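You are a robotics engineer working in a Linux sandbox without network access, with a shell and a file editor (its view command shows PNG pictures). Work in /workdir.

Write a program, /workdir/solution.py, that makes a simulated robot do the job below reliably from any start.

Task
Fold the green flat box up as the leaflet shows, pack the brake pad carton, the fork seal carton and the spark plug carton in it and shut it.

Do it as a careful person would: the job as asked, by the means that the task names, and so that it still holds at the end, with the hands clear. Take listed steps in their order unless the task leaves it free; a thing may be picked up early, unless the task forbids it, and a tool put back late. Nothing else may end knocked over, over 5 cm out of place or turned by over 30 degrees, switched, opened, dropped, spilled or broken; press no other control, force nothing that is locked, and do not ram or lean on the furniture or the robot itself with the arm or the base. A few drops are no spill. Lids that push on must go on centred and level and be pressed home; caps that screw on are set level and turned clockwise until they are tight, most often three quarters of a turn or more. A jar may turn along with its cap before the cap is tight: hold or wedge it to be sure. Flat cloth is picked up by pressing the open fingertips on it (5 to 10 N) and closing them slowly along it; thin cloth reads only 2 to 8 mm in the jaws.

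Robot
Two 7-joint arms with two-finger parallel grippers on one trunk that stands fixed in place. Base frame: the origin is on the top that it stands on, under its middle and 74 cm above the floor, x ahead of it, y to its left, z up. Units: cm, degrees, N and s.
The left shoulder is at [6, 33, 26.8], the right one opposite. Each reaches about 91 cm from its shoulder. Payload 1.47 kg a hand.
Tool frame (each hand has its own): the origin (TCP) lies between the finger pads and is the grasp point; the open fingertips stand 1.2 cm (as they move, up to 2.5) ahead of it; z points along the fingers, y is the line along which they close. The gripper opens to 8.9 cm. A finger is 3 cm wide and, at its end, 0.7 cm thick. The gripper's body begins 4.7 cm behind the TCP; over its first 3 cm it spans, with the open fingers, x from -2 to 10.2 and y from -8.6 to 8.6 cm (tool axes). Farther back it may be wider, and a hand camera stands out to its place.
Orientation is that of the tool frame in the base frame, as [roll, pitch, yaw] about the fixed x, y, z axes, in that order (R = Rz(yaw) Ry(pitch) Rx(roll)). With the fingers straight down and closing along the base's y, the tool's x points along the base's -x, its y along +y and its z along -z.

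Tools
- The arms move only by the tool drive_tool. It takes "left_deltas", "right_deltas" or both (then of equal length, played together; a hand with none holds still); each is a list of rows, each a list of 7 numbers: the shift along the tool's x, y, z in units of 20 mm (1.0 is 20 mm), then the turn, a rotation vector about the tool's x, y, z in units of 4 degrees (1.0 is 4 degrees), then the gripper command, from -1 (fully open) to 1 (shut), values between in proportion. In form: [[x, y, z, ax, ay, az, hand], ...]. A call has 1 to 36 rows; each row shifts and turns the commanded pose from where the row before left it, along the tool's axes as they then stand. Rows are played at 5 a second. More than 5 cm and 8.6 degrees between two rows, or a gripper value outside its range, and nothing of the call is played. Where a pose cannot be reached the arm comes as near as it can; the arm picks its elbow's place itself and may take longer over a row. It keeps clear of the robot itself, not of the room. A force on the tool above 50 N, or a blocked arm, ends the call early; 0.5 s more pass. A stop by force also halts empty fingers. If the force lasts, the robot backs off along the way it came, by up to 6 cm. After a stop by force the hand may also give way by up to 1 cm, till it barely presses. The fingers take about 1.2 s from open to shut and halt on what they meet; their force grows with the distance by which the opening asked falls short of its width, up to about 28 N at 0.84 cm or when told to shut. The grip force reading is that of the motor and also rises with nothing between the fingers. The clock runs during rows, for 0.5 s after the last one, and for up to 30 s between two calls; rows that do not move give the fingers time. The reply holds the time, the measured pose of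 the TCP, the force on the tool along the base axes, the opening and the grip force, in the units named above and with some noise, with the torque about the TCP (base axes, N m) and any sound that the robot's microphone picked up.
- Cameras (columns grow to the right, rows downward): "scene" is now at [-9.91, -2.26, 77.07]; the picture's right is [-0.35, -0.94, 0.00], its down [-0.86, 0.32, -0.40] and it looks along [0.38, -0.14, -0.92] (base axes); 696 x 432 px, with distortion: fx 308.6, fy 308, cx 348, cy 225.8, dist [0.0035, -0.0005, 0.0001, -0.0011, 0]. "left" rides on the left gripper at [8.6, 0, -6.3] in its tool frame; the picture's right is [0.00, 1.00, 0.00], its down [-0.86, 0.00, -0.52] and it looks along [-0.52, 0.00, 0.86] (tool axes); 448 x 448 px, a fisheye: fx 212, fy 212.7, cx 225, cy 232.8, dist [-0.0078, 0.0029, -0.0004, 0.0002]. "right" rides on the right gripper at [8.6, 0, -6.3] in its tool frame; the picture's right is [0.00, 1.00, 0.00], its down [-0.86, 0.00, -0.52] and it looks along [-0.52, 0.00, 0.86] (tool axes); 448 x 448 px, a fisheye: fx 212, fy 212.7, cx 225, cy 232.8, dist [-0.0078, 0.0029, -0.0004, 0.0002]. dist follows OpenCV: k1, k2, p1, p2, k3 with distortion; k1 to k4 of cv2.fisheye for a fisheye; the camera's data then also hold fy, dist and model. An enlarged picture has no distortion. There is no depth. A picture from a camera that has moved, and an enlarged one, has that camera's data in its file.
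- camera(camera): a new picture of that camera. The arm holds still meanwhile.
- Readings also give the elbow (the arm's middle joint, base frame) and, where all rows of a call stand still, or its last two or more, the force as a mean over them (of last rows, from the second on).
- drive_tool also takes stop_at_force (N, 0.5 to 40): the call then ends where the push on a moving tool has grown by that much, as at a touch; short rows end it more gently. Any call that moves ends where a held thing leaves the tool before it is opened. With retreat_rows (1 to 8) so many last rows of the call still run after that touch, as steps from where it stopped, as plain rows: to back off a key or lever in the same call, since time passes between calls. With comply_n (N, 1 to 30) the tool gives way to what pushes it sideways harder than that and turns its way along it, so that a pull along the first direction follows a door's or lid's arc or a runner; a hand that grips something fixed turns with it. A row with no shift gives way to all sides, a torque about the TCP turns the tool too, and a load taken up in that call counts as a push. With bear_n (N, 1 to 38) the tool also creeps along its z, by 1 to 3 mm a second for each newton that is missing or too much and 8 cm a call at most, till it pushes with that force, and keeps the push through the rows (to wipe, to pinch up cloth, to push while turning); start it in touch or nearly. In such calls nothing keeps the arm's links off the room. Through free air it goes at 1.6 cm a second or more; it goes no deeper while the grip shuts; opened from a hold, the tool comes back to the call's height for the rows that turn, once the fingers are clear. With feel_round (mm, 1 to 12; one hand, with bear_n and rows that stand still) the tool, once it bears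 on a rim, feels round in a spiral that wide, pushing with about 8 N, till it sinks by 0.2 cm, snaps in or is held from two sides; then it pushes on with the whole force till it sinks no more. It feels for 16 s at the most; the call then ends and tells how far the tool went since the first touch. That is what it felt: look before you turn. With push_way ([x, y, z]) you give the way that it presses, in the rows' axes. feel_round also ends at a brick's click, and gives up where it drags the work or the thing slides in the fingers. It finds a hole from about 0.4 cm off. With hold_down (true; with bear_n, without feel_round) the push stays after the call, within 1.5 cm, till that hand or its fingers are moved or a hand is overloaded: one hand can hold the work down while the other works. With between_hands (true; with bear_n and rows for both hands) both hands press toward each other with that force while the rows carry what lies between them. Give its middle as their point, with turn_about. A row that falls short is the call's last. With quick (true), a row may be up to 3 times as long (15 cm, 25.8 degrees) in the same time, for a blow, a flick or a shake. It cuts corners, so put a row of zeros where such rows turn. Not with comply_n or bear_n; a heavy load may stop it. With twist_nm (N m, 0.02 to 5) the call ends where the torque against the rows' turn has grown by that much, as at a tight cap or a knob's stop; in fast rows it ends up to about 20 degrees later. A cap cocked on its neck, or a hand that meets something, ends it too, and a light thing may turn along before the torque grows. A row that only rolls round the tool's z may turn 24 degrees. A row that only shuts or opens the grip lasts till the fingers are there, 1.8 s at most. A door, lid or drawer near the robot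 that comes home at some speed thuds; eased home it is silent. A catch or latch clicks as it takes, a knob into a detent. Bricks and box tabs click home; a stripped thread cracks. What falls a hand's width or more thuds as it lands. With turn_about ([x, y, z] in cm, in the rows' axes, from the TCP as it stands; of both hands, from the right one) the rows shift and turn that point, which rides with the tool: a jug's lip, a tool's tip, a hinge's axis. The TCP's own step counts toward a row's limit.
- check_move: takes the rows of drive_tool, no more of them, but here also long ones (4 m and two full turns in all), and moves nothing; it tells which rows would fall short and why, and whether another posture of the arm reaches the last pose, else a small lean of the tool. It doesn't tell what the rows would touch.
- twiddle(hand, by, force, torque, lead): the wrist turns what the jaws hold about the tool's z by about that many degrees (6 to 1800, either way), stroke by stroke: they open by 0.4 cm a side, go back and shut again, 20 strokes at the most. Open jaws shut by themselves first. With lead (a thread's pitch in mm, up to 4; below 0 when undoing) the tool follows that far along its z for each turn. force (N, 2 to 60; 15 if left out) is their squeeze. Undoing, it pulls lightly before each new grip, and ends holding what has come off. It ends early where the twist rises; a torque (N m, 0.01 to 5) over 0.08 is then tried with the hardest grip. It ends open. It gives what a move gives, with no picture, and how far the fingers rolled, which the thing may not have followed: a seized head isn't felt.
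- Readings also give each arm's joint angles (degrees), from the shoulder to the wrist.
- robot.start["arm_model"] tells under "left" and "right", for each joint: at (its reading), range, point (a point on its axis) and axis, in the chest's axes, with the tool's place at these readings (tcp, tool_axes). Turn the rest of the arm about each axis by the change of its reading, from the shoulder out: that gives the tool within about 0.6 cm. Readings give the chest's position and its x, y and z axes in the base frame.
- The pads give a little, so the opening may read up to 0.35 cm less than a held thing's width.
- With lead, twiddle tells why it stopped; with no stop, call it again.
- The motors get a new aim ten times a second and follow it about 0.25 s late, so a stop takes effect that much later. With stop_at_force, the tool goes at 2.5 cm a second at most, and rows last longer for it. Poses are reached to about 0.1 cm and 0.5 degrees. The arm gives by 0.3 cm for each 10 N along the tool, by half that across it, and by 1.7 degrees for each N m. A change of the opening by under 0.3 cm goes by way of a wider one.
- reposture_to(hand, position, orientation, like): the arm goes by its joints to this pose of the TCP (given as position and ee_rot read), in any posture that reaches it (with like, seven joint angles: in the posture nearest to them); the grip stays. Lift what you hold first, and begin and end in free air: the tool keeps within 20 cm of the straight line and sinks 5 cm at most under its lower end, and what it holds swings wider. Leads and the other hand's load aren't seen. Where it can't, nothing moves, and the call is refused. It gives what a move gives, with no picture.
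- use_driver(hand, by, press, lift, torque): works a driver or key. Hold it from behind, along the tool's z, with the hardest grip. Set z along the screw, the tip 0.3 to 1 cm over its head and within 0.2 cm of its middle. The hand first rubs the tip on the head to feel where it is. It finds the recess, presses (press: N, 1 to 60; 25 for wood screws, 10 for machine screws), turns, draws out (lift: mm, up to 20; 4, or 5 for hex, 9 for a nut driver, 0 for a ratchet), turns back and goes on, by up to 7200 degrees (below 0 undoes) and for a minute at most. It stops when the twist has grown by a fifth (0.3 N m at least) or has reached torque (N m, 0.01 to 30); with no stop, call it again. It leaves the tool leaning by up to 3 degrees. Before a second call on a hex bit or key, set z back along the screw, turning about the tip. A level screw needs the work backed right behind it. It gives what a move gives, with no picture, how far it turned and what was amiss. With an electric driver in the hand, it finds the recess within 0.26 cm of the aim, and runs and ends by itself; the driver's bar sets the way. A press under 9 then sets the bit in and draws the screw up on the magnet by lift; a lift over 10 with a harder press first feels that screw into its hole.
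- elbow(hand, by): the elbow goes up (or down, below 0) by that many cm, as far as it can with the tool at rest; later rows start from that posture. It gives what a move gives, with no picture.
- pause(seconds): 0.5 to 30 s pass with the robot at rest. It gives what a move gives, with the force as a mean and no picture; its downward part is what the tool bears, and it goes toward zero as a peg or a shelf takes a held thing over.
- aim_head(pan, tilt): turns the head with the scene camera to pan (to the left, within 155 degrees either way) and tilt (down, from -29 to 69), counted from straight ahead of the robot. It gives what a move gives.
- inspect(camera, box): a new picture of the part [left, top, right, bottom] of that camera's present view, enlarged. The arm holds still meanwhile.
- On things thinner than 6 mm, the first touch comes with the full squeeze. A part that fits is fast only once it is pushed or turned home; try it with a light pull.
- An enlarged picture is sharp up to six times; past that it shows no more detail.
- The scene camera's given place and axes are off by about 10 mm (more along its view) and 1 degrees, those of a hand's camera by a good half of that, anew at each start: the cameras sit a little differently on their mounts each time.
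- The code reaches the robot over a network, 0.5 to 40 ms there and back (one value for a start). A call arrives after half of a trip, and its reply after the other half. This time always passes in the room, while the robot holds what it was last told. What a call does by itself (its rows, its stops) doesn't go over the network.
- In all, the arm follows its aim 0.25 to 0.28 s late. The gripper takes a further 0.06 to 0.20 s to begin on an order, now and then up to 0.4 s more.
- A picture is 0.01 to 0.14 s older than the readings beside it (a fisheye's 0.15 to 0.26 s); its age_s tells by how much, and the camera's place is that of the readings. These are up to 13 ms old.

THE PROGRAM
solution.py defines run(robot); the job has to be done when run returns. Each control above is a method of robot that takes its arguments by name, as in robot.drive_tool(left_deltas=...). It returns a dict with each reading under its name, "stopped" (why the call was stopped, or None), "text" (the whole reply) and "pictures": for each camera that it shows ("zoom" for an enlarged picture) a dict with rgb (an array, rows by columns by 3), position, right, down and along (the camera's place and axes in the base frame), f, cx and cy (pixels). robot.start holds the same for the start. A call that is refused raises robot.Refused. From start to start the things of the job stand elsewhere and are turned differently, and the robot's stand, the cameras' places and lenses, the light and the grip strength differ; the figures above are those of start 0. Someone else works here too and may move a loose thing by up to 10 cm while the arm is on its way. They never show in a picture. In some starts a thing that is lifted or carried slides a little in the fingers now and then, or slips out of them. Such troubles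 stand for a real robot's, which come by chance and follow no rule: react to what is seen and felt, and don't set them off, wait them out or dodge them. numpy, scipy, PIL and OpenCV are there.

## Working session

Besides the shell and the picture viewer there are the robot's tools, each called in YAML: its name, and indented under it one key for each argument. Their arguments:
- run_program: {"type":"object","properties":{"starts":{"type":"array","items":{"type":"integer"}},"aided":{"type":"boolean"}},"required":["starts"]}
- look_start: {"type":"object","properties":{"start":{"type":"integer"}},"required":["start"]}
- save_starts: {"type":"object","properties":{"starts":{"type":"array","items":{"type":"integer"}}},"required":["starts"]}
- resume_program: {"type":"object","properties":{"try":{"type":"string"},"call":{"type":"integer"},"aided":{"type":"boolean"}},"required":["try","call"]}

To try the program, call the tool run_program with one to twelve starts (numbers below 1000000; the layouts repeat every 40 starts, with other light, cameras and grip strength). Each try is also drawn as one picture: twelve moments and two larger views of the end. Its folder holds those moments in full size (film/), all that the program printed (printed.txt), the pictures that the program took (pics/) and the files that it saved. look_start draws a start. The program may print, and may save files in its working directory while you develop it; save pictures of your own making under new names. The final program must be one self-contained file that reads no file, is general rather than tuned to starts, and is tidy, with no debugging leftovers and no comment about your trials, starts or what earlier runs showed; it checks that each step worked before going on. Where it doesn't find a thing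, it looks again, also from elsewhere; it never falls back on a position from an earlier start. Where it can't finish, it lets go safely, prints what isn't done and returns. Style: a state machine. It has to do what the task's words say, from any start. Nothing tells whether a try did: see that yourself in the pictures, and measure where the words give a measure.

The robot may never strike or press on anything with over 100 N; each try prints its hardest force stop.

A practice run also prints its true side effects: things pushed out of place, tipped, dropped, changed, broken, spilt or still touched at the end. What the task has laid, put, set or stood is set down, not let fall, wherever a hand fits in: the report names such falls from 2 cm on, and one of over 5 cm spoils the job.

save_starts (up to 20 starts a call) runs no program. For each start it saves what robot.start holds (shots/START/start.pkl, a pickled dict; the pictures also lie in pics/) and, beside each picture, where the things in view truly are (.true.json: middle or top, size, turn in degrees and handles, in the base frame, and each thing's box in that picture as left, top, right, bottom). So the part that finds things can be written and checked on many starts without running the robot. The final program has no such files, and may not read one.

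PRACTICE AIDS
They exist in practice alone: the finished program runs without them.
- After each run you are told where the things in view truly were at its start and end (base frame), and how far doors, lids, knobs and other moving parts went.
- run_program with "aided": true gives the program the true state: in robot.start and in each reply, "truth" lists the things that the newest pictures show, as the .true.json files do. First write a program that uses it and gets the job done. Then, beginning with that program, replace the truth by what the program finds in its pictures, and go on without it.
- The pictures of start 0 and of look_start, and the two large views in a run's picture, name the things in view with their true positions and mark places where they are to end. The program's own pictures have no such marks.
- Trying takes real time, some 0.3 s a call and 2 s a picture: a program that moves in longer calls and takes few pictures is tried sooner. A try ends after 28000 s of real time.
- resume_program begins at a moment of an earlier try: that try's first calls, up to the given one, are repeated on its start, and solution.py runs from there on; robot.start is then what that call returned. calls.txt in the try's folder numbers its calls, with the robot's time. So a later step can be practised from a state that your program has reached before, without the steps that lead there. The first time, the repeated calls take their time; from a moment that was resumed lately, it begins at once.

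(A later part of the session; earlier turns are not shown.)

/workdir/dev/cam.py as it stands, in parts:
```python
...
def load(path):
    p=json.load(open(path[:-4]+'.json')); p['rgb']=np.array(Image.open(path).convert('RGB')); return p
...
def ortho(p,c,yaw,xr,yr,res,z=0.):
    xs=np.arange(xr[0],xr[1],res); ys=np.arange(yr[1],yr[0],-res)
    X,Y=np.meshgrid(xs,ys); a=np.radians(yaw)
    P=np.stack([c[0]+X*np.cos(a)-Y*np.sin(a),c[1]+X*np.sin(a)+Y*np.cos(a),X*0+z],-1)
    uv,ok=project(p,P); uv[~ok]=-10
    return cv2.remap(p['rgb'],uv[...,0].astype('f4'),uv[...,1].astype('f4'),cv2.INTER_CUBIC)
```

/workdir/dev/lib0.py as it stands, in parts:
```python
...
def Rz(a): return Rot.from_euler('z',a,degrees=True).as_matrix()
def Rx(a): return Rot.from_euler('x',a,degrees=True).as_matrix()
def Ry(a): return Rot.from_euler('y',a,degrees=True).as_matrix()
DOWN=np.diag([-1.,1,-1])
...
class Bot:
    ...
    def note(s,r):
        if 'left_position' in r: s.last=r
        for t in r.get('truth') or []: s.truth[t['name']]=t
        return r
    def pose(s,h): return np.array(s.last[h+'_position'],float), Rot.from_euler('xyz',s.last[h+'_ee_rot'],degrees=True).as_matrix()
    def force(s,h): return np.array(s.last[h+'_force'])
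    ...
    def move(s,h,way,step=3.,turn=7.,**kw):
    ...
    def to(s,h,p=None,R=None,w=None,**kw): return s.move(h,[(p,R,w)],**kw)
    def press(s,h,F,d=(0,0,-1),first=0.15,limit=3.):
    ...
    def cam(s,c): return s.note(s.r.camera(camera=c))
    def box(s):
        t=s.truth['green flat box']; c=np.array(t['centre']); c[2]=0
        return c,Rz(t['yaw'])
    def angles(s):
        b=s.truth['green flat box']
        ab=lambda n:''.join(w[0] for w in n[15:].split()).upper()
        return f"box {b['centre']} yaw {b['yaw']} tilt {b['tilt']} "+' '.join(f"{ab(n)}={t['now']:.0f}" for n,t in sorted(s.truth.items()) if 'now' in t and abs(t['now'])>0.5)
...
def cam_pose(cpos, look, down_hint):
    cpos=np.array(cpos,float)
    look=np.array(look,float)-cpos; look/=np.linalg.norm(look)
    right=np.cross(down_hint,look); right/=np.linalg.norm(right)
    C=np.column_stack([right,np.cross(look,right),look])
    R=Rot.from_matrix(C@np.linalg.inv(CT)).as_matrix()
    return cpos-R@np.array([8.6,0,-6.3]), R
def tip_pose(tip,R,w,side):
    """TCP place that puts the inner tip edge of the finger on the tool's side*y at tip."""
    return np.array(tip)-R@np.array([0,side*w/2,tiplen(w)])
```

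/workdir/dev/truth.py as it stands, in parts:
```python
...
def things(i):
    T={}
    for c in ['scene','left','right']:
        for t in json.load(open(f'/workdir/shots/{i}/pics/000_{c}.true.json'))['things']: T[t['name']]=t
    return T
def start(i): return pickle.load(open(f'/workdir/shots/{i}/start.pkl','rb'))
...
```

View /workdir/runs/021_start31/film.png

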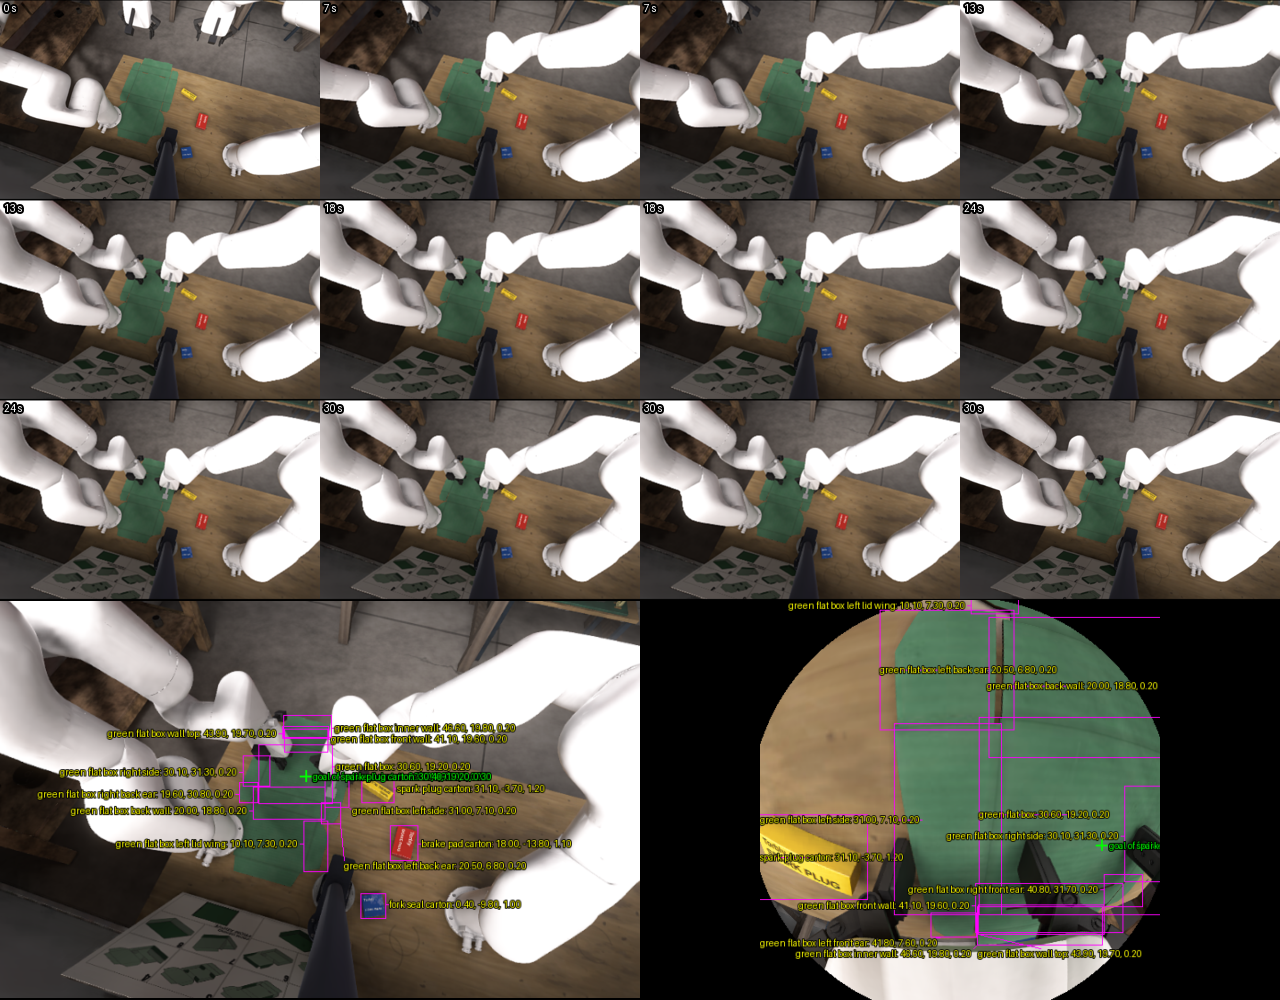

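View /workdir/start0/pics/000_scene.png

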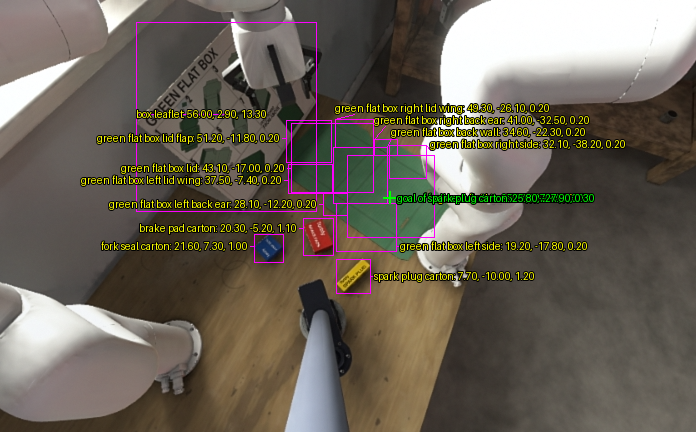

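```bash
cd /workdir; ls runs/021_start31/pics; cat runs/021_start31/calls.txt | head -40; python -c "
import sys; sys.path.insert(0,'dev')
from cam import *; from truth import *
import glob
f=sorted(glob.glob('runs/021_start31/pics/*right.png'))[-1]; print(f)
p=load(f); T=things(31); b=T['green flat box']; print(b)
o=ortho(p,b['centre'],b['yaw'],(-45,35),(-35,40),0.1)
Image.fromarray(o).save('view/m.png')
print(start(31)['arm_model'])
"
```

```text
000_left.json
000_left.png
000_right.json
000_right.png
000_scene.json
000_scene.png
003_right.json
003_right.png
1 3.2 s drive_tool
2 4.9 s drive_tool
3 5.0 s camera
4 6.9 s drive_tool
5 10.0 s drive_tool
6 11.9 s drive_tool
7 12.9 s drive_tool
8 14.3 s drive_tool
9 15.3 s drive_tool
10 16.3 s drive_tool
11 17.2 s drive_tool
12 18.3 s pause
13 19.5 s drive_tool
14 20.8 s drive_tool
15 22.0 s pause
16 24.0 s drive_tool
17 25.2 s pause
18 26.5 s drive_tool
19 27.6 s pause
20 28.7 s drive_tool
21 29.8 s pause
runs/021_start31/pics/003_right.png
{'name': 'green flat box', 'centre': [30.4, 18.9, 0.2], 'size': [19.3, 16.3, 0.3], 'yaw': 92.0, 'tilt': 0, 'foot_top_z': [0.0, 0.3], 'box': [290, 32, 432, 162]}
{'left': {'at': [74.16, -42.11, -44.99, 131.37, -28.59, 82.24, -138.2], 'range': [[-175.0, 175.0], [-116.0, 118.0], [-175.0, 175.0], [-3.0, 181.0], [-175.0, 175.0], [-95.0, 178.0], [-175.0, 175.0]], 'point': [[6.0, 33.0, 0.0], [6.0, 33.0, 0.0], [0.64, 51.9, 21.74], [4.96, 50.26, 24.23], [33.42, 29.8, 26.37], [33.42, 29.8, 26.37], [39.09, 24.74, 16.67]], 'axis': [[0.0, 0.0, -1.0], [0.962, 0.273, 0.0], [0.1831, -0.6451, -0.7419], [0.5372, 0.6976, -0.4741], [-0.7389, 0.6603, 0.1345], [0.6663, 0.7456, 0.0001], [-0.0004, 0.0003, 1.0]], 'slides': [False, False, False, False, False, False, False], 'tcp': [39.1, 24.73, 1.69], 'tool_axes':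 [[-1.0, -0.0002, -0.0004], [-0.0002, 1.0, -0.0003], [0.0004, -0.0003, -1.0]]}, 'right': {'at': [29.03, 3.02, 6.69, 106.41, -0.38, 70.58, -144.16], 'range': [[-175.0, 175.0], [-116.0, 118.0], [-175.0, 175.0], [-3.0, 181.0], [-175.0, 175.0], [-95.0, 178.0], [-175.0, 175.0]], 'point': [[6.0, -33.0, 0.0], [6.0, -33.0, 0.0], [7.35, -32.25, 29.26], [11.61, -29.19, 28.99], [39.91, -8.81, 24.91], [39.91, -8.81, 24.91], [46.07, -4.36, 15.21]], 'axis': [[0.0, 0.0, 1.0], [-0.4853, 0.8743, 0.0], [0.0461, 0.0256, 0.9986], [-0.5838, 0.8119, 0.0061], [0.7645, 0.5522, -0.3324], [-0.5855, 0.8106, 0.0], [0.0, 0.0, -1.0]], 'slides': [False, False, False, False, False, False, False], 'tcp': [46.07, -4.36, 0.23], 'tool_axes': [[-1.0, -0.0001, 0.0], [-0.0001, 1.0, 0.0], [0.0, 0.0, -1.0]]}}
```

View /workdir/view/m.png

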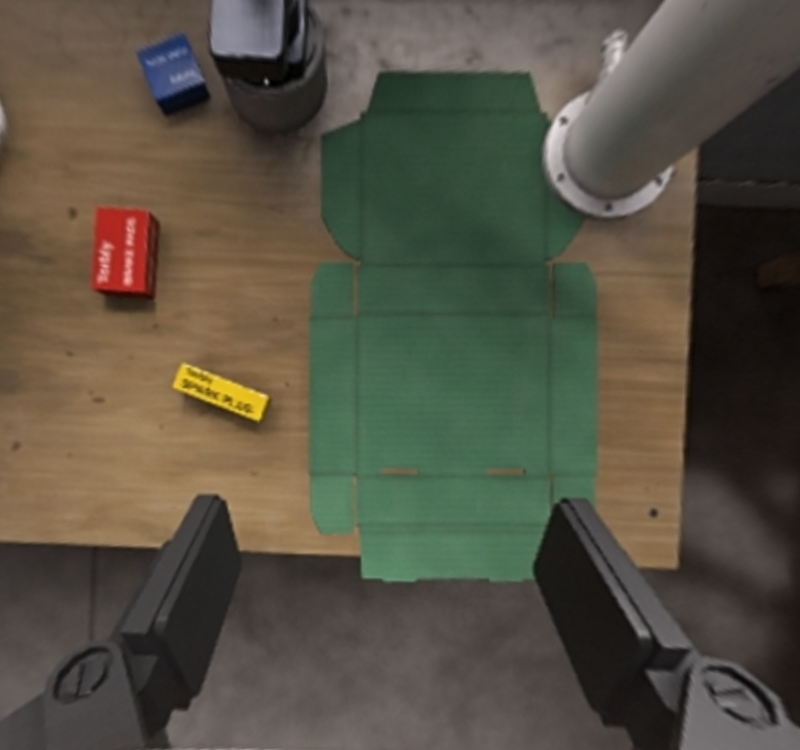

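```bash
cd /workdir; cat > dev/e3.py <<'EOF'
def run(robot):
    b=Bot(robot); h='right'; c,B=b.box()
    W=lambda x,y,z: c+B@np.array([x,y,z])
    b.to('left',[42,45,25],Rz(90)@DOWN)
    p,R=cam_pose(W(-10,-2,38),W(-8,-2,0),B@[0,-1,0])
    b.to(h,p,R); r=b.cam(h)
    def err(tag):
        b.note(robot.pause(seconds=0.6))
        p,R=b.pose(h); c,B=b.box()
        print(tag,'F',(B.T@b.force(h))[[1,2]],b.force('left')[2],'tip',(B.T@(p+R@[0,0,2.43]-c))[[1,2]],b.angles()[14:], b.last.get('sound') or '')
    def P(lean,y,z):
        R=B@Rx(lean)@DOWN
        return tip_pose(W(-4,y,z),R,0,0),R,0
    b.move(h,[P(0,-22,12)]); print(b.last['right_joint angles'])
    RL=B@Ry(20)@Rz(90)@DOWN
    b.to('left',[38,35,15],Rz(170)@DOWN); b.to('left',W(9,-3,8),RL,0)
    b.to('left',tip_pose(W(6,-3,1.2),RL,0,0)); b.to('left',tip_pose(W(6,-3,0),RL,0,0),step=0.3,stop_at_force=4); b.press('left',20); err('hold'); c,B=b.box()
    b.move(h,[P(50,-22,3),P(50,-21,-1.5),P(50,-17,-1.5)]); err('under')
    for z in (0,0.7,1.5,2.5):
        b.move(h,[P(50,-16.5,z)],step=0.7); err(f'z {z}')
    b.move(h,[P(50,-16.5,-0.1)],step=0.7); err('   back')
    b.move(h,[P(50,-16.5,2.5),P(45,-14,2.)],step=0.7); err('in')
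    for a in (30,45,60,75,90,105,120):
        y,z=-8.16-3.5*np.cos(np.radians(a))-0.7*np.sin(np.radians(a)),3.5*np.sin(np.radians(a))-0.7*np.cos(np.radians(a))
        b.move(h,[P(45,y,z)],step=0.7); err(f'a {a}')
        b.move(h,[P(45,-12.5,0.7)],step=0.7); err('      back')
    b.note(robot.pause(seconds=10)); err('   10s')
    b.cam(h); b.cam('left')
EOF
cat dev/lib0.py dev/e3.py > solution.py
```

```text
(no output)
```

run_program:
  starts: [31]
  aided: true

```text
start 31: the program ran to its end; ended at 86 s after 57 calls; force stops 0; side effects: order box is still touched; picture: runs/022_start31/film.png
truly, at the start (base frame, cm): green flat box middle [30.4, 18.9, 0.2], turned 92.0 degrees; brake pad carton middle [18.0, -13.8, 1.1], turned 179.0 degrees; green flat box inside top [30.2, 18.9, 0.3], turned 92.0 degrees; fork seal carton middle [0.4, -9.8, 1.0], turned -66.0 degrees; spark plug carton middle [31.1, -3.7, 1.2], turned 71.0 degrees; green flat box front wall middle [41.0, 19.3, 0.2], turned to -0.0 degrees (shut 90.0, open 0.0); green flat box right front ear middle [40.6, 31.4, 0.2], turned to -0.0 degrees (shut 90.0, open 0.0); green flat box wall top middle [43.7, 19.4, 0.2], turned to -0.0 degrees (shut 90.0, open 0.0); green flat box left front ear middle [41.6, 7.3, 0.2], turned to -0.0 degrees (shut 90.0, open 0.0); green flat box inner wall middle [46.4, 19.5, 0.2], turned to -0.0 degrees (shut 90.0, open 0.0); green flat box right side middle [29.9, 30.9, 0.2], turned to 0.0 degrees (shut 90.0, open 0.0); green flat box left side middle [30.9, 6.8, 0.2], turned to 0.0 degrees (shut 90.0, open 0.0); green flat box back wall middle [19.8, 18.4, 0.2], turned to -0.0 degrees (shut 90.0, open 0.0); green flat box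 right back ear middle [19.4, 30.5, 0.2], turned to 0.0 degrees (shut 90.0, open 0.0); green flat box left back ear middle [20.4, 6.4, 0.2], turned to 0.0 degrees (shut 90.0, open 0.0); green flat box lid middle [9.8, 18.0, 0.2], turned to 0.0 degrees (shut 90.0, open 0.0)
truly, at the end (base frame, cm): green flat box middle [30.6, 18.9, 0.2], turned 92.0 degrees; brake pad carton middle [18.0, -13.8, 1.1], turned 179.0 degrees; green flat box inside top [30.4, 18.9, 0.3], turned 92.0 degrees; fork seal carton middle [0.4, -9.8, 1.0], turned -66.0 degrees; spark plug carton middle [31.1, -3.7, 1.2], turned 71.0 degrees; green flat box right side middle [30.1, 30.9, 0.2], turned to 0.1 degrees (shut 90.0, open 0.0); green flat box right front ear middle [40.9, 31.3, 0.2], turned to 0.0 degrees (shut 90.0, open 0.0); green flat box front wall middle [41.2, 19.3, 0.2], turned to 0.0 degrees (shut 90.0, open 0.0); green flat box wall top middle [43.9, 19.4, 0.2], turned to -0.0 degrees (shut 90.0, open 0.0); green flat box right back ear middle [19.6, 30.5, 0.2], turned to 0.0 degrees (shut 90.0, open 0.0); green flat box inner wall middle [46.6, 19.5, 0.2], turned to -0.0 degrees (shut 90.0, open 0.0); green flat box back wall middle [20.0, 18.5, 0.2], turned to 0.0 degrees (shut 90.0, open 0.0); green flat box left front ear middle [41.8, 7.2, 0.2], turned to -0.0 degrees (shut 90.0, open 0.0); green flat box left side middle [31.1, 6.8, 0.2], turned to 0.0 degrees (shut 90.0, open 0.0); green flat box left back ear middle [20.6, 6.4, 0.2], turned to 0.0 degrees (shut 90.0, open 0.0); green flat box right lid wing middle [9.3, 29.1, 0.2], turned to 0.0 degrees (shut 90.0, open 0.0)
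truly, parts that move: green flat box front wall turns from 90 (shut) to 0 (open) degrees: -0 at the start, -0 to -0 on the way, 0 at the end; green flat box right front ear turns from 90 (shut) to 0 (open) degrees: -0 at the start, -0 to -0 on the way, 0 at the end; green flat box wall top turns from 90 (shut) to 0 (open) degrees: -0 at the start, -0 to -0 on the way, -0 at the end; green flat box left front ear turns from 90 (shut) to 0 (open) degrees: -0 at the start, -0 to -0 on the way, -0 at the end; green flat box inner wall turns from 90 (shut) to 0 (open) degrees: -0 at the start, -0 to -0 on the way, -0 at the end; green flat box right side turns from 90 (shut) to 0 (open) degrees: 0 at the start, 0 to 0.1 on the way, 0.1 at the end; green flat box left side turns from 90 (shut) to 0 (open) degrees: 0 at the start, 0 to 0 on the way, 0 at the end; green flat box back wall turns from 90 (shut) to 0 (open) degrees: -0 at the start, -0 to -0 on the way, 0 at the end
[16.8, 78.2, 100.7, 52.8, -80.1, 112.3, -175.4]
hold F [-0.42 -1.  ] 19.5 tip [-17.29  15.73] 9, 0.2] yaw 92.0 tilt 0  
under F [-0.4  0.1] 21.1 tip [-17.23  15.19] 9, 0.2] yaw 92.0 tilt 0  
z 0 F [-0.28  0.2 ] 19.9 tip [-16.05  15.84] 9, 0.2] yaw 92.0 tilt 0  
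z 0.7 F [-0.29  0.5 ] 20.2 tip [-15.64  16.34] 9, 0.2] yaw 92.0 tilt 0  
z 1.5 F [-0.31  0.  ] 19.6 tip [-15.17  16.99] 9, 0.2] yaw 92.0 tilt 0  
z 2.5 F [0.  0.2] 18.5 tip [-14.6   17.66] 9, 0.2] yaw 92.0 tilt 0  
   back F [ 0.31 -0.3 ] 18.1 tip [-16.08  15.79] 9, 0.2] yaw 92.0 tilt 0  
in F [ 0.05 -0.1 ] 18.9 tip [-13.01  15.74] 9, 0.2] yaw 92.0 tilt 0  
a 30 F [-0.22  0.  ] 17.7 tip [-11.83  13.51] 9, 0.2] yaw 92.0 tilt 0  
      back F [ 0.19 -0.5 ] 21.9 tip [-12.67  13.76] 9, 0.2] yaw 92.0 tilt 0  
a 45 F [-0.81  0.3 ] 21.0 tip [-10.98  13.81] 9, 0.2] yaw 92.0 tilt 0  
      back F [ 0.41 -0.3 ] 21.0 tip [-12.73  13.82] 9, 0.2] yaw 92.0 tilt 0  
a 60 F [0.5 0.8] 20.5 tip [-10.1   13.95] 9, 0.2] yaw 92.0 tilt 0  
      back F [0.31 0.3 ] 20.8 tip [-12.58  13.78] 9, 0.2] yaw 92.0 tilt 0  
a 75 F [-0.29 -0.1 ] 21.1 tip [-9.21 13.83] 9, 0.2] yaw 92.0 tilt 0  
      back F [-0.28  0.5 ] 20.1 tip [-12.57  13.71] 9, 0.2] yaw 92.0 tilt 0  
a 90 F [-0.1  0.5] 20.6 tip [-8.44 13.53] 9, 0.2] yaw 92.0 tilt 0  
      back F [0.08 0.2 ] 20.3 tip [-12.67  13.69] 9, 0.2] yaw 92.0 tilt 0  
a 105 F [0.62 0.7 ] 19.5 tip [-7.6  12.85] 9, 0.2] yaw 92.0 tilt 0  
      back F [-0.11  0.4 ] 20.0 tip [-12.61  13.71] 9, 0.2] yaw 92.0 tilt 0  
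a 120 F [0.11 0.6 ] 19.7 tip [-7.24 12.15] 9, 0.2] yaw 92.0 tilt 0  
      back F [-0.3  0. ] 19.0 tip [-12.63  13.76] 9, 0.2] yaw 92.0 tilt 0  
   10s F [0.88 0.3 ] 18.8 tip [-12.63  13.76] 9, 0.2] yaw 92.0 tilt 0
```

```bash
cd /workdir; cat > dev/kin.py <<'EOF'
import numpy as np
from scipy.spatial.transform import Rotation as Rot
def rodr(a,t):
    K=np.array([[0,-a[2],a[1]],[a[2],0,-a[0]],[-a[1],a[0],0]])
    return np.eye(3)+np.sin(t)*K+(1-np.cos(t))*K@K
class Arm:
    def __init__(s,start,h):
        m=start['arm_model'][h]; C=np.array(start['chest axes']).T; c=np.array(start['chest position'])
        s.at=np.array(m['at']); s.lo,s.hi=np.array(m['range']).T
        s.pt=np.array(m['point'])@C.T+c; s.ax=np.array(m['axis'])@C.T; s.ax/=np.linalg.norm(s.ax,axis=1)[:,None]
        s.tcp=C@np.array(m['tcp'])+c; s.R=Rot.from_matrix(C@np.array(m['tool_axes']).T).as_matrix()
    def fk(s,q):
        R=np.eye(3); t=np.zeros(3); P=[];A=[]
        for i,d in enumerate(np.radians(np.array(q)-s.at)):
            P.append(R@s.pt[i]+t); A.append(R@s.ax[i])
            Ri=rodr(s.ax[i],d); t=t+R@(s.pt[i]-Ri@s.pt[i]); R=R@Ri
        return R@s.tcp+t,R@s.R,np.array(P),np.array(A)
EOF
python -c "
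import sys; sys.path.insert(0,'dev')
from kin import *; from truth import *
np.set_printoptions(precision=2,suppress=True,linewidth=200)
for i in (0,1,31,12,7):
  S=start(i)
  for h in ('left','right'):
    a=Arm(S,h); p,R,P,A=a.fk(np.zeros(7))
    print(i,h,S[h+'_joint angles'],p,R.round(2).tolist()); 
    if i in (0,31): print(np.hstack([P,A]))
print(S.keys())
"
```

```text
0 left [47.4, 6.4, 3.2, 97.9, -0.4, 75.7, -129.3] [ -4.1   33.   115.03] [[-1.0, 0.0, 0.0], [-0.0, -1.0, 0.0], [0.0, 0.0, 1.0]]
[[  6.01  33.    26.8    0.     0.    -1.  ]
 [  6.01  33.    26.8   -0.     1.     0.  ]
 [  6.01  33.    56.1   -0.    -0.    -1.  ]
 [ 11.26  33.    56.1   -0.     1.     0.  ]
 [  3.51  33.    90.35  -0.    -0.    -1.  ]
 [  3.51  33.    90.35   0.     1.     0.  ]
 [ -4.09  33.   100.05  -0.    -0.    -1.  ]]
0 right [-76.9, -21.1, 46.0, 114.5, 15.2, 80.8, 144.7] [ -4.1  -33.   115.02] [[-1.0, 0.0, -0.0], [-0.0, -1.0, -0.0], [-0.0, -0.0, 1.0]]
[[  6.01 -33.    26.8    0.     0.     1.  ]
 [  6.01 -33.    26.8    0.     1.     0.  ]
 [  6.01 -33.    56.1    0.     0.     1.  ]
 [ 11.26 -33.    56.1    0.     1.    -0.  ]
 [  3.51 -33.    90.34   0.     0.     1.  ]
 [  3.51 -33.    90.34  -0.     1.    -0.  ]
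 [ -4.09 -33.   100.04  -0.    -0.     1.  ]]
1 left [31.6, 26.2, 14.7, 85.4, -6.9, 69.3, -132.8] [ -4.08  32.99 115.03] [[-1.0, -0.0, 0.0], [0.0, -1.0, 0.0], [0.0, 0.0, 1.0]]
1 right [-61.9, -24.1, 26.2, 126.5, 10.7, 75.6, 139.6] [ -4.08 -33.02 115.02] [[-1.0, 0.0, 0.0], [-0.0, -1.0, -0.0], [0.0, -0.0, 1.0]]
31 left [74.2, -42.1, -45.0, 131.4, -28.6, 82.2, -138.2] [ -4.08  33.   115.04] [[-1.0, 0.0, 0.0], [-0.0, -1.0, 0.0], [0.0, 0.0, 1.0]]
[[  6.    32.99  26.8    0.     0.    -1.  ]
 [  6.    32.99  26.8   -0.     1.     0.  ]
 [  6.    32.99  56.1   -0.     0.    -1.  ]
 [ 11.25  32.99  56.1   -0.     1.    -0.  ]
 [  3.5   32.99  90.35  -0.    -0.    -1.  ]
 [  3.5   32.99  90.35  -0.     1.    -0.  ]
 [ -4.09  33.   100.06  -0.    -0.    -1.  ]]
31 right [29.0, 3.0, 6.7, 106.4, -0.4, 70.6, -144.2] [ -4.08 -33.01 115.04] [[-1.0, 0.0, 0.0], [-0.0, -1.0, 0.0], [0.0, 0.0, 1.0]]
[[  6.   -33.01  26.8    0.     0.     1.  ]
 [  6.   -33.01  26.8   -0.     1.     0.  ]
 [  6.   -33.01  56.1    0.     0.     1.  ]
 [ 11.25 -33.01  56.11  -0.     1.    -0.  ]
 [  3.51 -33.01  90.35   0.     0.     1.  ]
 [  3.51 -33.01  90.35  -0.     1.    -0.  ]
 [ -4.09 -33.01 100.06   0.     0.     1.  ]]
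12 left [-70.6, -21.4, 43.3, 126.0, 15.4, 70.6, 145.4] [ -4.12  32.99 115.03] [[-1.0, 0.0, -0.0], [-0.0, -1.0, -0.0], [-0.0, -0.0, 1.0]]
12 right [43.5, 20.1, 4.4, 82.5, -1.5, 77.5, -132.1] [ -4.09 -33.03 115.04] [[-1.0, 0.0, 0.0], [-0.0, -1.0, 0.0], [0.0, 0.0, 1.0]]
7 left [-50.9, -28.1, 13.8, 123.9, 6.5, 83.5, 140.6] [ -4.08  32.99 115.04] [[-1.0, -0.0, -0.0], [0.0, -1.0, -0.0], [-0.0, -0.0, 1.0]]
7 right [27.7, 8.9, 13.1, 88.7, -2.0, 82.7, -139.1] [ -4.1  -33.   115.04] [[-1.0, -0.0, 0.0], [0.0, -1.0, -0.0], [0.0, -0.0, 1.0]]
dict_keys(['stopped', 'text', 'clock', 'left_position', 'left_ee_rot', 'left_force', 'left_torque', 'left_gripper_width', 'left_finger_force', 'left_joint angles', 'left_elbow', 'right_position', 'right_ee_rot', 'right_force', 'right_torque', 'right_gripper_width', 'right_finger_force', 'right_joint angles', 'right_elbow', 'chest position', 'chest axes', 'head pan, tilt', 'pictures', 'arm_model'])
```

```bash
cd /workdir; python - <<'EOF'
s=open('dev/e3.py').read()
s=s.replace("R=B@Rx(lean)@DOWN","R=B@Rx(lean)@Rz(180)@DOWN").replace("RL=B@Ry(20)@Rz(90)@DOWN","RL=B@Rx(-20)@Rz(180)@DOWN").replace("b.to('left',[38,35,15],Rz(170)@DOWN); b.to('left',W(9,-3,8),RL,0)","b.to('left',[38,35,18],Rz(-90)@DOWN); b.to('left',W(6,-1,8),RL,0); print(b.last['left_joint angles'])").replace("b.to('left',[42,45,25],Rz(90)@DOWN)","b.to('left',[42,45,25],Rz(-60)@DOWN)").replace("W(6,-3,","W(6,-4,").replace("[14:]","[32:]")
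open('dev/e3.py','w').write(s)
EOF
cat dev/lib0.py dev/e3.py > solution.py; grep -n "left" dev/e3.py; python -c "
import sys; sys.path.insert(0,'dev')
from kin import *; from truth import *
S=start(31); a=Arm(S,'left'); q=a.at.copy()
for d in (-30,0,30):
  q[6]=a.at[6]+d; print(q[6],a.fk(q)[1][:,0])
a=Arm(S,'right'); q=a.at.copy()
for d in (-30,0,30):
  q[6]=a.at[6]+d; print(q[6],a.fk(q)[1][:,0])
"
```

```text
4:    b.to('left',[42,45,25],Rz(-60)@DOWN)
10:        print(tag,'F',(B.T@b.force(h))[[1,2]],b.force('left')[2],'tip',(B.T@(p+R@[0,0,2.43]-c))[[1,2]],b.angles()[32:], b.last.get('sound') or '')
16:    b.to('left',[38,35,18],Rz(-90)@DOWN); b.to('left',W(6,-1,8),RL,0); print(b.last['left_joint angles'])
17:    b.to('left',tip_pose(W(6,-4,1.2),RL,0,0)); b.to('left',tip_pose(W(6,-4,0),RL,0,0),step=0.3,stop_at_force=4); b.press('left',20); err('hold'); c,B=b.box()
28:    b.cam(h); b.cam('left')
-168.2 [-8.66125287e-01  4.99826710e-01 -4.96428128e-04]
-138.2 [-9.99999900e-01 -2.00059971e-04 -3.99969942e-04]
-108.19999999999999 [-8.65925347e-01 -5.00173225e-01 -1.96348172e-04]
-174.16 [-0.8659754 -0.5000866  0.       ]
-144.16 [-9.99999995e-01 -9.99999998e-05  0.00000000e+00]
-114.16 [-0.8660754   0.49991339  0.        ]
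```

```bash
cd /workdir; python - <<'EOF'
s=open('dev/e3.py').read()
s=s.replace("b.to('left',[42,45,25],Rz(-60)@DOWN)","b.to('left',[42,45,25],Rz(150)@DOWN)")
open('dev/e3.py','w').write(s)
EOF
cat dev/lib0.py dev/e3.py > solution.py
```

```text
(no output)
```

run_program:
  starts: [31]
  aided: true

```text
start 31: the program ran to its end; ended at 92 s after 57 calls; force stops 0; side effects: order box is still touched; picture: runs/023_start31/film.png
truly, at the start (base frame, cm): green flat box middle [30.4, 18.9, 0.2], turned 92.0 degrees; brake pad carton middle [18.0, -13.8, 1.1], turned 179.0 degrees; green flat box inside top [30.2, 18.9, 0.3], turned 92.0 degrees; fork seal carton middle [0.4, -9.8, 1.0], turned -66.0 degrees; spark plug carton middle [31.1, -3.7, 1.2], turned 71.0 degrees; green flat box front wall middle [41.0, 19.3, 0.2], turned to -0.0 degrees (shut 90.0, open 0.0); green flat box right front ear middle [40.6, 31.4, 0.2], turned to -0.0 degrees (shut 90.0, open 0.0); green flat box wall top middle [43.7, 19.4, 0.2], turned to -0.0 degrees (shut 90.0, open 0.0); green flat box left front ear middle [41.6, 7.3, 0.2], turned to -0.0 degrees (shut 90.0, open 0.0); green flat box inner wall middle [46.4, 19.5, 0.2], turned to -0.0 degrees (shut 90.0, open 0.0); green flat box right side middle [29.9, 30.9, 0.2], turned to 0.0 degrees (shut 90.0, open 0.0); green flat box left side middle [30.9, 6.8, 0.2], turned to 0.0 degrees (shut 90.0, open 0.0); green flat box back wall middle [19.8, 18.4, 0.2], turned to -0.0 degrees (shut 90.0, open 0.0); green flat box right back ear middle [19.4, 30.5, 0.2], turned to 0.0 degrees (shut 90.0, open 0.0); green flat box left back ear middle [20.4, 6.4, 0.2], turned to 0.0 degrees (shut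 90.0, open 0.0); green flat box lid middle [9.8, 18.0, 0.2], turned to 0.0 degrees (shut 90.0, open 0.0)
truly, at the end (base frame, cm): green flat box middle [30.4, 18.8, 0.2], turned 92.0 degrees; brake pad carton middle [18.0, -13.8, 1.1], turned 179.0 degrees; green flat box inside top [30.3, 18.8, 0.3], turned 92.0 degrees; fork seal carton middle [0.4, -9.8, 1.0], turned -66.0 degrees; spark plug carton middle [31.1, -3.7, 1.2], turned 71.0 degrees; green flat box right side middle [30.0, 30.9, 0.2], turned to 0.1 degrees (shut 90.0, open 0.0); green flat box front wall middle [41.0, 19.2, 0.2], turned to 0.0 degrees (shut 90.0, open 0.0); green flat box right front ear middle [40.7, 31.3, 0.2], turned to 0.0 degrees (shut 90.0, open 0.0); green flat box inner wall middle [46.4, 19.5, 0.2], turned to -0.0 degrees (shut 90.0, open 0.0); green flat box wall top middle [43.8, 19.4, 0.2], turned to -0.0 degrees (shut 90.0, open 0.0); green flat box left front ear middle [41.7, 7.2, 0.2], turned to 0.0 degrees (shut 90.0, open 0.0); green flat box right back ear middle [19.5, 30.4, 0.2], turned to 0.0 degrees (shut 90.0, open 0.0); green flat box back wall middle [19.9, 18.4, 0.2], turned to 0.0 degrees (shut 90.0, open 0.0); green flat box left side middle [30.9, 6.8, 0.2], turned to 0.0 degrees (shut 90.0, open 0.0); green flat box left back ear middle [20.4, 6.4, 0.2], turned to 0.0 degrees (shut 90.0, open 0.0); green flat box lid middle [9.8, 18.0, 0.2], turned to -0.0 degrees (shut 90.0, open 0.0)
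truly, parts that move: green flat box front wall turns from 90 (shut) to 0 (open) degrees: -0 at the start, -0 to -0 on the way, 0 at the end; green flat box right front ear turns from 90 (shut) to 0 (open) degrees: -0 at the start, -0 to -0 on the way, 0 at the end; green flat box wall top turns from 90 (shut) to 0 (open) degrees: -0 at the start, -0 to -0 on the way, -0 at the end; green flat box left front ear turns from 90 (shut) to 0 (open) degrees: -0 at the start, -0 to -0 on the way, 0 at the end; green flat box inner wall turns from 90 (shut) to 0 (open) degrees: -0 at the start, -0 to -0 on the way, -0 at the end; green flat box right side turns from 90 (shut) to 0 (open) degrees: 0 at the start, 0 to 0.1 on the way, 0.1 at the end; green flat box left side turns from 90 (shut) to 0 (open) degrees: 0 at the start, 0 to 0 on the way, 0 at the end; green flat box back wall turns from 90 (shut) to 0 (open) degrees: -0 at the start, -0 to -0 on the way, 0 at the end
[51.2, 46.4, -8.5, 63.3, 6.6, 70.5, -48.8]
[33.3, -39.2, -26.9, 180.7, -55.5, 24.8, 150.1]
hold F [-0.32  1.1 ] 20.4 tip [-22.    12.05] ilt 0  
under F [-0.11 -0.6 ] 20.7 tip [-21.96   9.56] ilt 0  
z 0 F [ 0.1 -0.1] 21.2 tip [-20.68  10.46] ilt 0  
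z 0.7 F [0.32 0.8 ] 20.8 tip [-20.22  11.03] ilt 0  
z 1.5 F [ 0.12 -0.5 ] 21.0 tip [-19.74  11.74] ilt 0  
z 2.5 F [0.58 0.6 ] 21.2 tip [-19.15  12.5 ] ilt 0  
   back F [ 0.4 -0.4] 19.2 tip [-20.75  10.42] ilt 0  
in F [-0.09 -0.1 ] 20.7 tip [-17.36  10.68] ilt 0  
a 30 F [-0.39  0.4 ] 20.9 tip [-15.99   8.51] ilt 0  
      back F [ 0.09 -0.9 ] 20.5 tip [-17.01   8.65] ilt 0  
a 45 F [0.49 0.  ] 20.9 tip [-15.15   8.82] ilt 0  
      back F [-0.18 -0.1 ] 20.2 tip [-17.09   8.69] ilt 0  
a 60 F [-0.18 -0.4 ] 20.7 tip [-14.32   8.95] ilt 0  
      back F [0.5 0.8] 20.5 tip [-17.07   8.65] ilt 0  
a 75 F [ 0.39 -0.7 ] 20.7 tip [-13.28   8.93] ilt 0  
      back F [-0.29 -0.1 ] 21.3 tip [-16.98   8.67] ilt 0  
a 90 F [0.23 1.4 ] 20.7 tip [-12.48   8.62] ilt 0  
      back F [0.63 0.  ] 20.1 tip [-17.     8.58] ilt 0  
a 105 F [ 0.18 -0.2 ] 20.6 tip [-11.7    8.16] ilt 0  
      back F [0.01 0.1 ] 20.9 tip [-16.98   8.67] ilt 0  
a 120 F [-0.41  0.6 ] 20.0 tip [-11.11   7.34] ilt 0  
      back F [-0.12  0.2 ] 19.1 tip [-16.98   8.59] ilt 0  
   10s F [-0.39 -0.9 ] 20.3 tip [-16.98   8.59] ilt 0
```

```bash
cd /workdir; cat >> dev/kin.py <<'EOF'
    def ik(s,p,R,q0,iters=60):
        q=np.array(q0,float)
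        for i in range(iters):
            t,Q,P,A=s.fk(q)
            e=np.r_[p-t,25*Rot.from_matrix(R@Q.T).as_rotvec()]
            if np.linalg.norm(e)<0.02: break
            e*=min(1,10/np.linalg.norm(e))
            J=np.vstack([np.cross(A,t-P).T,25*A.T])
            for k in range(3):
                d=np.degrees(J.T@np.linalg.solve(J@J.T+np.eye(6)*2,e))
                hit=((q+d>s.hi)&(q>=s.hi-1e-6))|((q+d<s.lo)&(q<=s.lo+1e-6))
                if not hit.any(): break
                J[:,hit]=0
            q=np.clip(q+d,s.lo,s.hi)
        return q,np.linalg.norm(e)
EOF
python - <<'EOF'
s=open('dev/e3.py').read()
a=s.index("    b.to('left',[42,45,25]"); z=s.index("    b.move(h,[P(50,-22,3)")
s=s[:a]+'''    p,R=cam_pose(W(-10,-2,38),W(-8,-2,0),B@[0,-1,0])
    b.to('left',[45,45,25],Rz(90)@DOWN)
    b.to('right',p,R); r=b.cam('right'); h='left'
    def err(tag):
        b.note(robot.pause(seconds=0.6))
        p,R=b.pose(h); c,B=b.box()
        print(tag,'F',(B.T@b.force(h))[[1,2]],b.force('right')[2],'tip',(B.T@(p+R@[0,0,2.43]-c))[[1,2]],b.angles()[32:], b.last.get('sound') or '')
        assert np.linalg.norm(p-b.cmd[h][0])<2
    def P(lean,y,z):
        R=B@Rx(lean)@DOWN
        return tip_pose(W(3,y,z),R,0,0),R,0
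    RL=B@Ry(-20)@Rz(-90)@DOWN
    b.to('right',W(-6,-3,8),RL,0)
    b.to('right',tip_pose(W(-5,-3,1.2),RL,0,0)); b.to('right',tip_pose(W(-5,-3,0),RL,0,0),step=0.3,stop_at_force=4); b.press('right',20); c,B=b.box()
    b.move(h,[P(0,-22,12)]); print(b.last['left_joint angles'])
'''+s[z:]
open('dev/e3.py','w').write(s)
EOF
cat dev/lib0.py dev/e3.py > solution.py
python - <<'EOF'
import sys; sys.path.insert(0,'/workdir/dev')
from kin import *; from truth import start,things; from lib0 import *
S=start(31); a=Arm(S,'left'); q=a.at.copy(); c=np.array([30.4,18.9,0]); B=Rz(92)
W=lambda x,y,z: c+B@np.array([x,y,z])
def P(lean,y,z):
    R=B@Rx(lean)@DOWN
    return tip_pose(W(3,y,z),R,0,0),R
for p,R in [(np.array([45,45,25]),Rz(90)@DOWN),P(0,-22,12),P(50,-22,3),P(50,-21,-1.5),P(45,-7,3)]:
    q,e=a.ik(p,R,q); print(q,e)
EOF
```

```text
[ 50.6  -26.9  -58.69 125.48 -24.14  70.96 -86.78] 0.002577541324534167
[ 73.19  14.35 -63.07 122.99  16.38  51.56 -87.5 ] 0.0009003410831604943
[ 24.09  69.96 -36.77  50.43  33.97 118.68 -93.81] 0.007688013017160301
[ 25.88  71.85 -36.43  55.45  34.78 112.86 -95.23] 0.009616119047840604
[  53.76   40.82  -47.54  111.09   30.9    90.83 -100.83] 0.005216312328289472
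```

run_program:
  starts: [31]
  aided: true

```text
start 31: the program ran to its end; ended at 86 s after 57 calls; force stops 0; side effects: order box is still touched; order box inner is still touched; picture: runs/024_start31/film.png
truly, at the start (base frame, cm): green flat box middle [30.4, 18.9, 0.2], turned 92.0 degrees; brake pad carton middle [18.0, -13.8, 1.1], turned 179.0 degrees; green flat box inside top [30.2, 18.9, 0.3], turned 92.0 degrees; fork seal carton middle [0.4, -9.8, 1.0], turned -66.0 degrees; spark plug carton middle [31.1, -3.7, 1.2], turned 71.0 degrees; green flat box front wall middle [41.0, 19.3, 0.2], turned to -0.0 degrees (shut 90.0, open 0.0); green flat box right front ear middle [40.6, 31.4, 0.2], turned to -0.0 degrees (shut 90.0, open 0.0); green flat box wall top middle [43.7, 19.4, 0.2], turned to -0.0 degrees (shut 90.0, open 0.0); green flat box left front ear middle [41.6, 7.3, 0.2], turned to -0.0 degrees (shut 90.0, open 0.0); green flat box inner wall middle [46.4, 19.5, 0.2], turned to -0.0 degrees (shut 90.0, open 0.0); green flat box right side middle [29.9, 30.9, 0.2], turned to 0.0 degrees (shut 90.0, open 0.0); green flat box left side middle [30.9, 6.8, 0.2], turned to 0.0 degrees (shut 90.0, open 0.0); green flat box back wall middle [19.8, 18.4, 0.2], turned to -0.0 degrees (shut 90.0, open 0.0); green flat box right back ear middle [19.4, 30.5, 0.2], turned to 0.0 degrees (shut 90.0, open 0.0); green flat box left back ear middle [20.4, 6.4, 0.2], turned to 0.0 degrees (shut 90.0, open 0.0); green flat box lid middle [9.8, 18.0, 0.2], turned to 0.0 degrees (shut 90.0, open 0.0)
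truly, at the end (base frame, cm): green flat box middle [29.7, 18.7, 0.2], turned 96.0 degrees; brake pad carton middle [18.0, -13.8, 1.1], turned 179.0 degrees; green flat box inside top [29.5, 18.7, 0.3], turned 96.0 degrees; fork seal carton middle [0.4, -9.8, 1.0], turned -66.0 degrees; spark plug carton middle [31.1, -3.7, 1.2], turned 71.0 degrees; green flat box inner wall middle [45.6, 20.3, 0.6], turned to 11.4 degrees (shut 90.0, open 0.0); green flat box wall top middle [42.9, 20.1, 0.2], turned to -0.4 degrees (shut 90.0, open 0.0); green flat box front wall middle [40.2, 19.8, 0.2], turned to 0.0 degrees (shut 90.0, open 0.0); green flat box left side middle [30.9, 6.7, 0.2], turned to 0.2 degrees (shut 90.0, open 0.0); green flat box left front ear middle [41.6, 7.8, 0.2], turned to 0.0 degrees (shut 90.0, open 0.0); green flat box right front ear middle [39.2, 31.8, 0.2], turned to 0.0 degrees (shut 90.0, open 0.0); green flat box back wall middle [19.2, 17.7, 0.2], turned to 0.0 degrees (shut 90.0, open 0.0); green flat box left back ear middle [20.5, 5.7, 0.2], turned to 0.1 degrees (shut 90.0, open 0.0); green flat box right side middle [28.5, 30.7, 0.2], turned to 0.0 degrees (shut 90.0, open 0.0); green flat box right back ear middle [18.0, 29.6, 0.2], turned to 0.2 degrees (shut 90.0, open 0.0); green flat box lid middle [9.2, 16.6, 0.2], turned to -0.0 degrees (shut 90.0, open 0.0)
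truly, parts that move: green flat box front wall turns from 90 (shut) to 0 (open) degrees: -0 at the start, -0.1 to 12.2 on the way, 0 at the end; green flat box right front ear turns from 90 (shut) to 0 (open) degrees: -0 at the start, -0 to -0 on the way, 0 at the end; green flat box wall top turns from 90 (shut) to 0 (open) degrees: -0 at the start, -0.4 to 29.7 on the way, -0.4 at the end; green flat box left front ear turns from 90 (shut) to 0 (open) degrees: -0 at the start, -0 to -0 on the way, 0 at the end; green flat box inner wall turns from 90 (shut) to 0 (open) degrees: -0 at the start, -0 to 122.5 on the way, 11.4 at the end; green flat box right side turns from 90 (shut) to 0 (open) degrees: 0 at the start, 0 to 0 on the way, 0 at the end; green flat box left side turns from 90 (shut) to 0 (open) degrees: 0 at the start, 0 to 0.2 on the way, 0.2 at the end; green flat box back wall turns from 90 (shut) to 0 (open) degrees: -0 at the start, -0 to -0 on the way, 0 at the end
[68.3, 11.6, -57.7, 123.3, 12.7, 51.1, -85.3]
under F [-13.47  -0.2 ] 19.4 tip [-18.49  -1.12] ilt 0 FW=1 
z 0 F [-15.72   3.2 ] 20.1 tip [-18.2   0.5] ilt 0 FW=2 IW=9 WT=9 
z 0.7 F [-11.18   3.1 ] 20.8 tip [-17.98   1.2 ] ilt 0 FW=4 IW=11 WT=11 
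z 1.5 F [-7.68  2.2 ] 19.4 tip [-17.74   1.87] ilt 0 FW=7 IW=11 WT=12 
z 2.5 F [-2.58  0.1 ] 20.0 tip [-17.49   2.66] ilt 0 FW=12 IW=8 WT=9 
   back F [-10.98   2.  ] 19.8 tip [-18.     0.35] ilt 0 IW=8 WT=7 
in F [-16.91  14.  ] 19.1 tip [-16.3    3.02] ilt 0 IW=25 WT=30 
a 30 F [-3.99  4.9 ] 19.8 tip [-13.04   1.59] ilt 0 IW=102 WT=21 
      back F [-4.79  3.3 ] 19.8 tip [-13.89   1.05] ilt 0 IW=83 WT=18 
a 45 F [-4.98  1.5 ] 19.1 tip [-12.57   2.24] ilt 0 FW=5 IW=102 WT=27 
      back F [-4.06  4.4 ] 18.4 tip [-13.83   1.1 ] ilt 0 IW=85 WT=18 
a 60 F [-3.9  2.2] 19.5 tip [-11.83   2.96] ilt 0 FW=6 IW=104 WT=25 
      back F [-4.46  4.1 ] 18.8 tip [-13.78   1.1 ] ilt 0 IW=88 WT=17 
a 75 F [-3.86  1.5 ] 19.3 tip [-11.1    3.35] ilt 0 FW=5 IW=108 WT=25 
      back F [-4.51  3.  ] 19.7 tip [-13.88   0.99] ilt 0 IW=88 WT=17 
a 90 F [-2.19  0.9 ] 18.8 tip [-10.13   3.66] ilt 0 FW=4 IW=115 WT=24 
      back F [-3.39  2.8 ] 18.6 tip [-13.83   1.05] ilt 0 IW=90 WT=16 
a 105 F [-0.38  1.1 ] 18.6 tip [-9.11  3.64] ilt 0 FW=3 IW=122 WT=23 
      back F [-3.11  3.3 ] 18.2 tip [-13.81   0.88] ilt 0 IW=95 WT=16 
a 120 F [0.07 0.7 ] 17.8 tip [-8.18  3.48] ilt 0 FW=1 IW=72 WT=12 
      back F [3.38 4.  ] 16.6 tip [-13.25   0.89] ilt 0 IW=12 
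   10s F [3.15 2.9 ] 16.0 tip [-13.29   0.89] ilt 0 IW=11
```

```bash
cd /workdir; python - <<'EOF'
s=open('dev/e3.py').read()
s=s.replace("W(-6,-3,8)","W(-6,-10.3,8)").replace("W(-5,-3,","W(-6,-10.3,").replace("W(3,y,z)","W(6,y,z)").replace("b.press('right',20)","b.press('right',30)")
z=s.index("    b.move(h,[P(50,-22,3)")
s=s[:z]+'''    b.move(h,[P(50,-22,3),P(50,-21,-2.5),P(50,-17,-2.5)]); err('under')
    for z in (-1.5,-0.5,0.5):
        b.move(h,[P(50,-16.8,z)],step=0.7); err(f'z {z}')
    b.move(h,[P(50,-16.8,-2)],step=0.7); err('   back')
    def A(a,r=3.):
        a=np.radians(a); l=np.radians(50)
        return P(50,-13.3-r*np.cos(a)-0.6*np.cos(l),r*np.sin(a)-0.6*np.sin(l))
    for a in (30,50,70,90,110,130,150):
        b.move(h,[P(50,-16.8,-0.5)]+[A(x) for x in range(10,a+1,10)],step=1); err(f'a {a}')
        b.move(h,[A(x) for x in range(a-10,9,-10)]+[P(50,-16.8,-0.5),P(50,-16.8,-2)],step=1); err('      back')
        if a==110: b.note(robot.pause(seconds=10)); err('   10s')
    b.note(robot.pause(seconds=20)); err('   20s')
    b.cam(h)
'''
open('dev/e3.py','w').write(s)
EOF
cat dev/lib0.py dev/e3.py > solution.py
```

```text
(no output)
```

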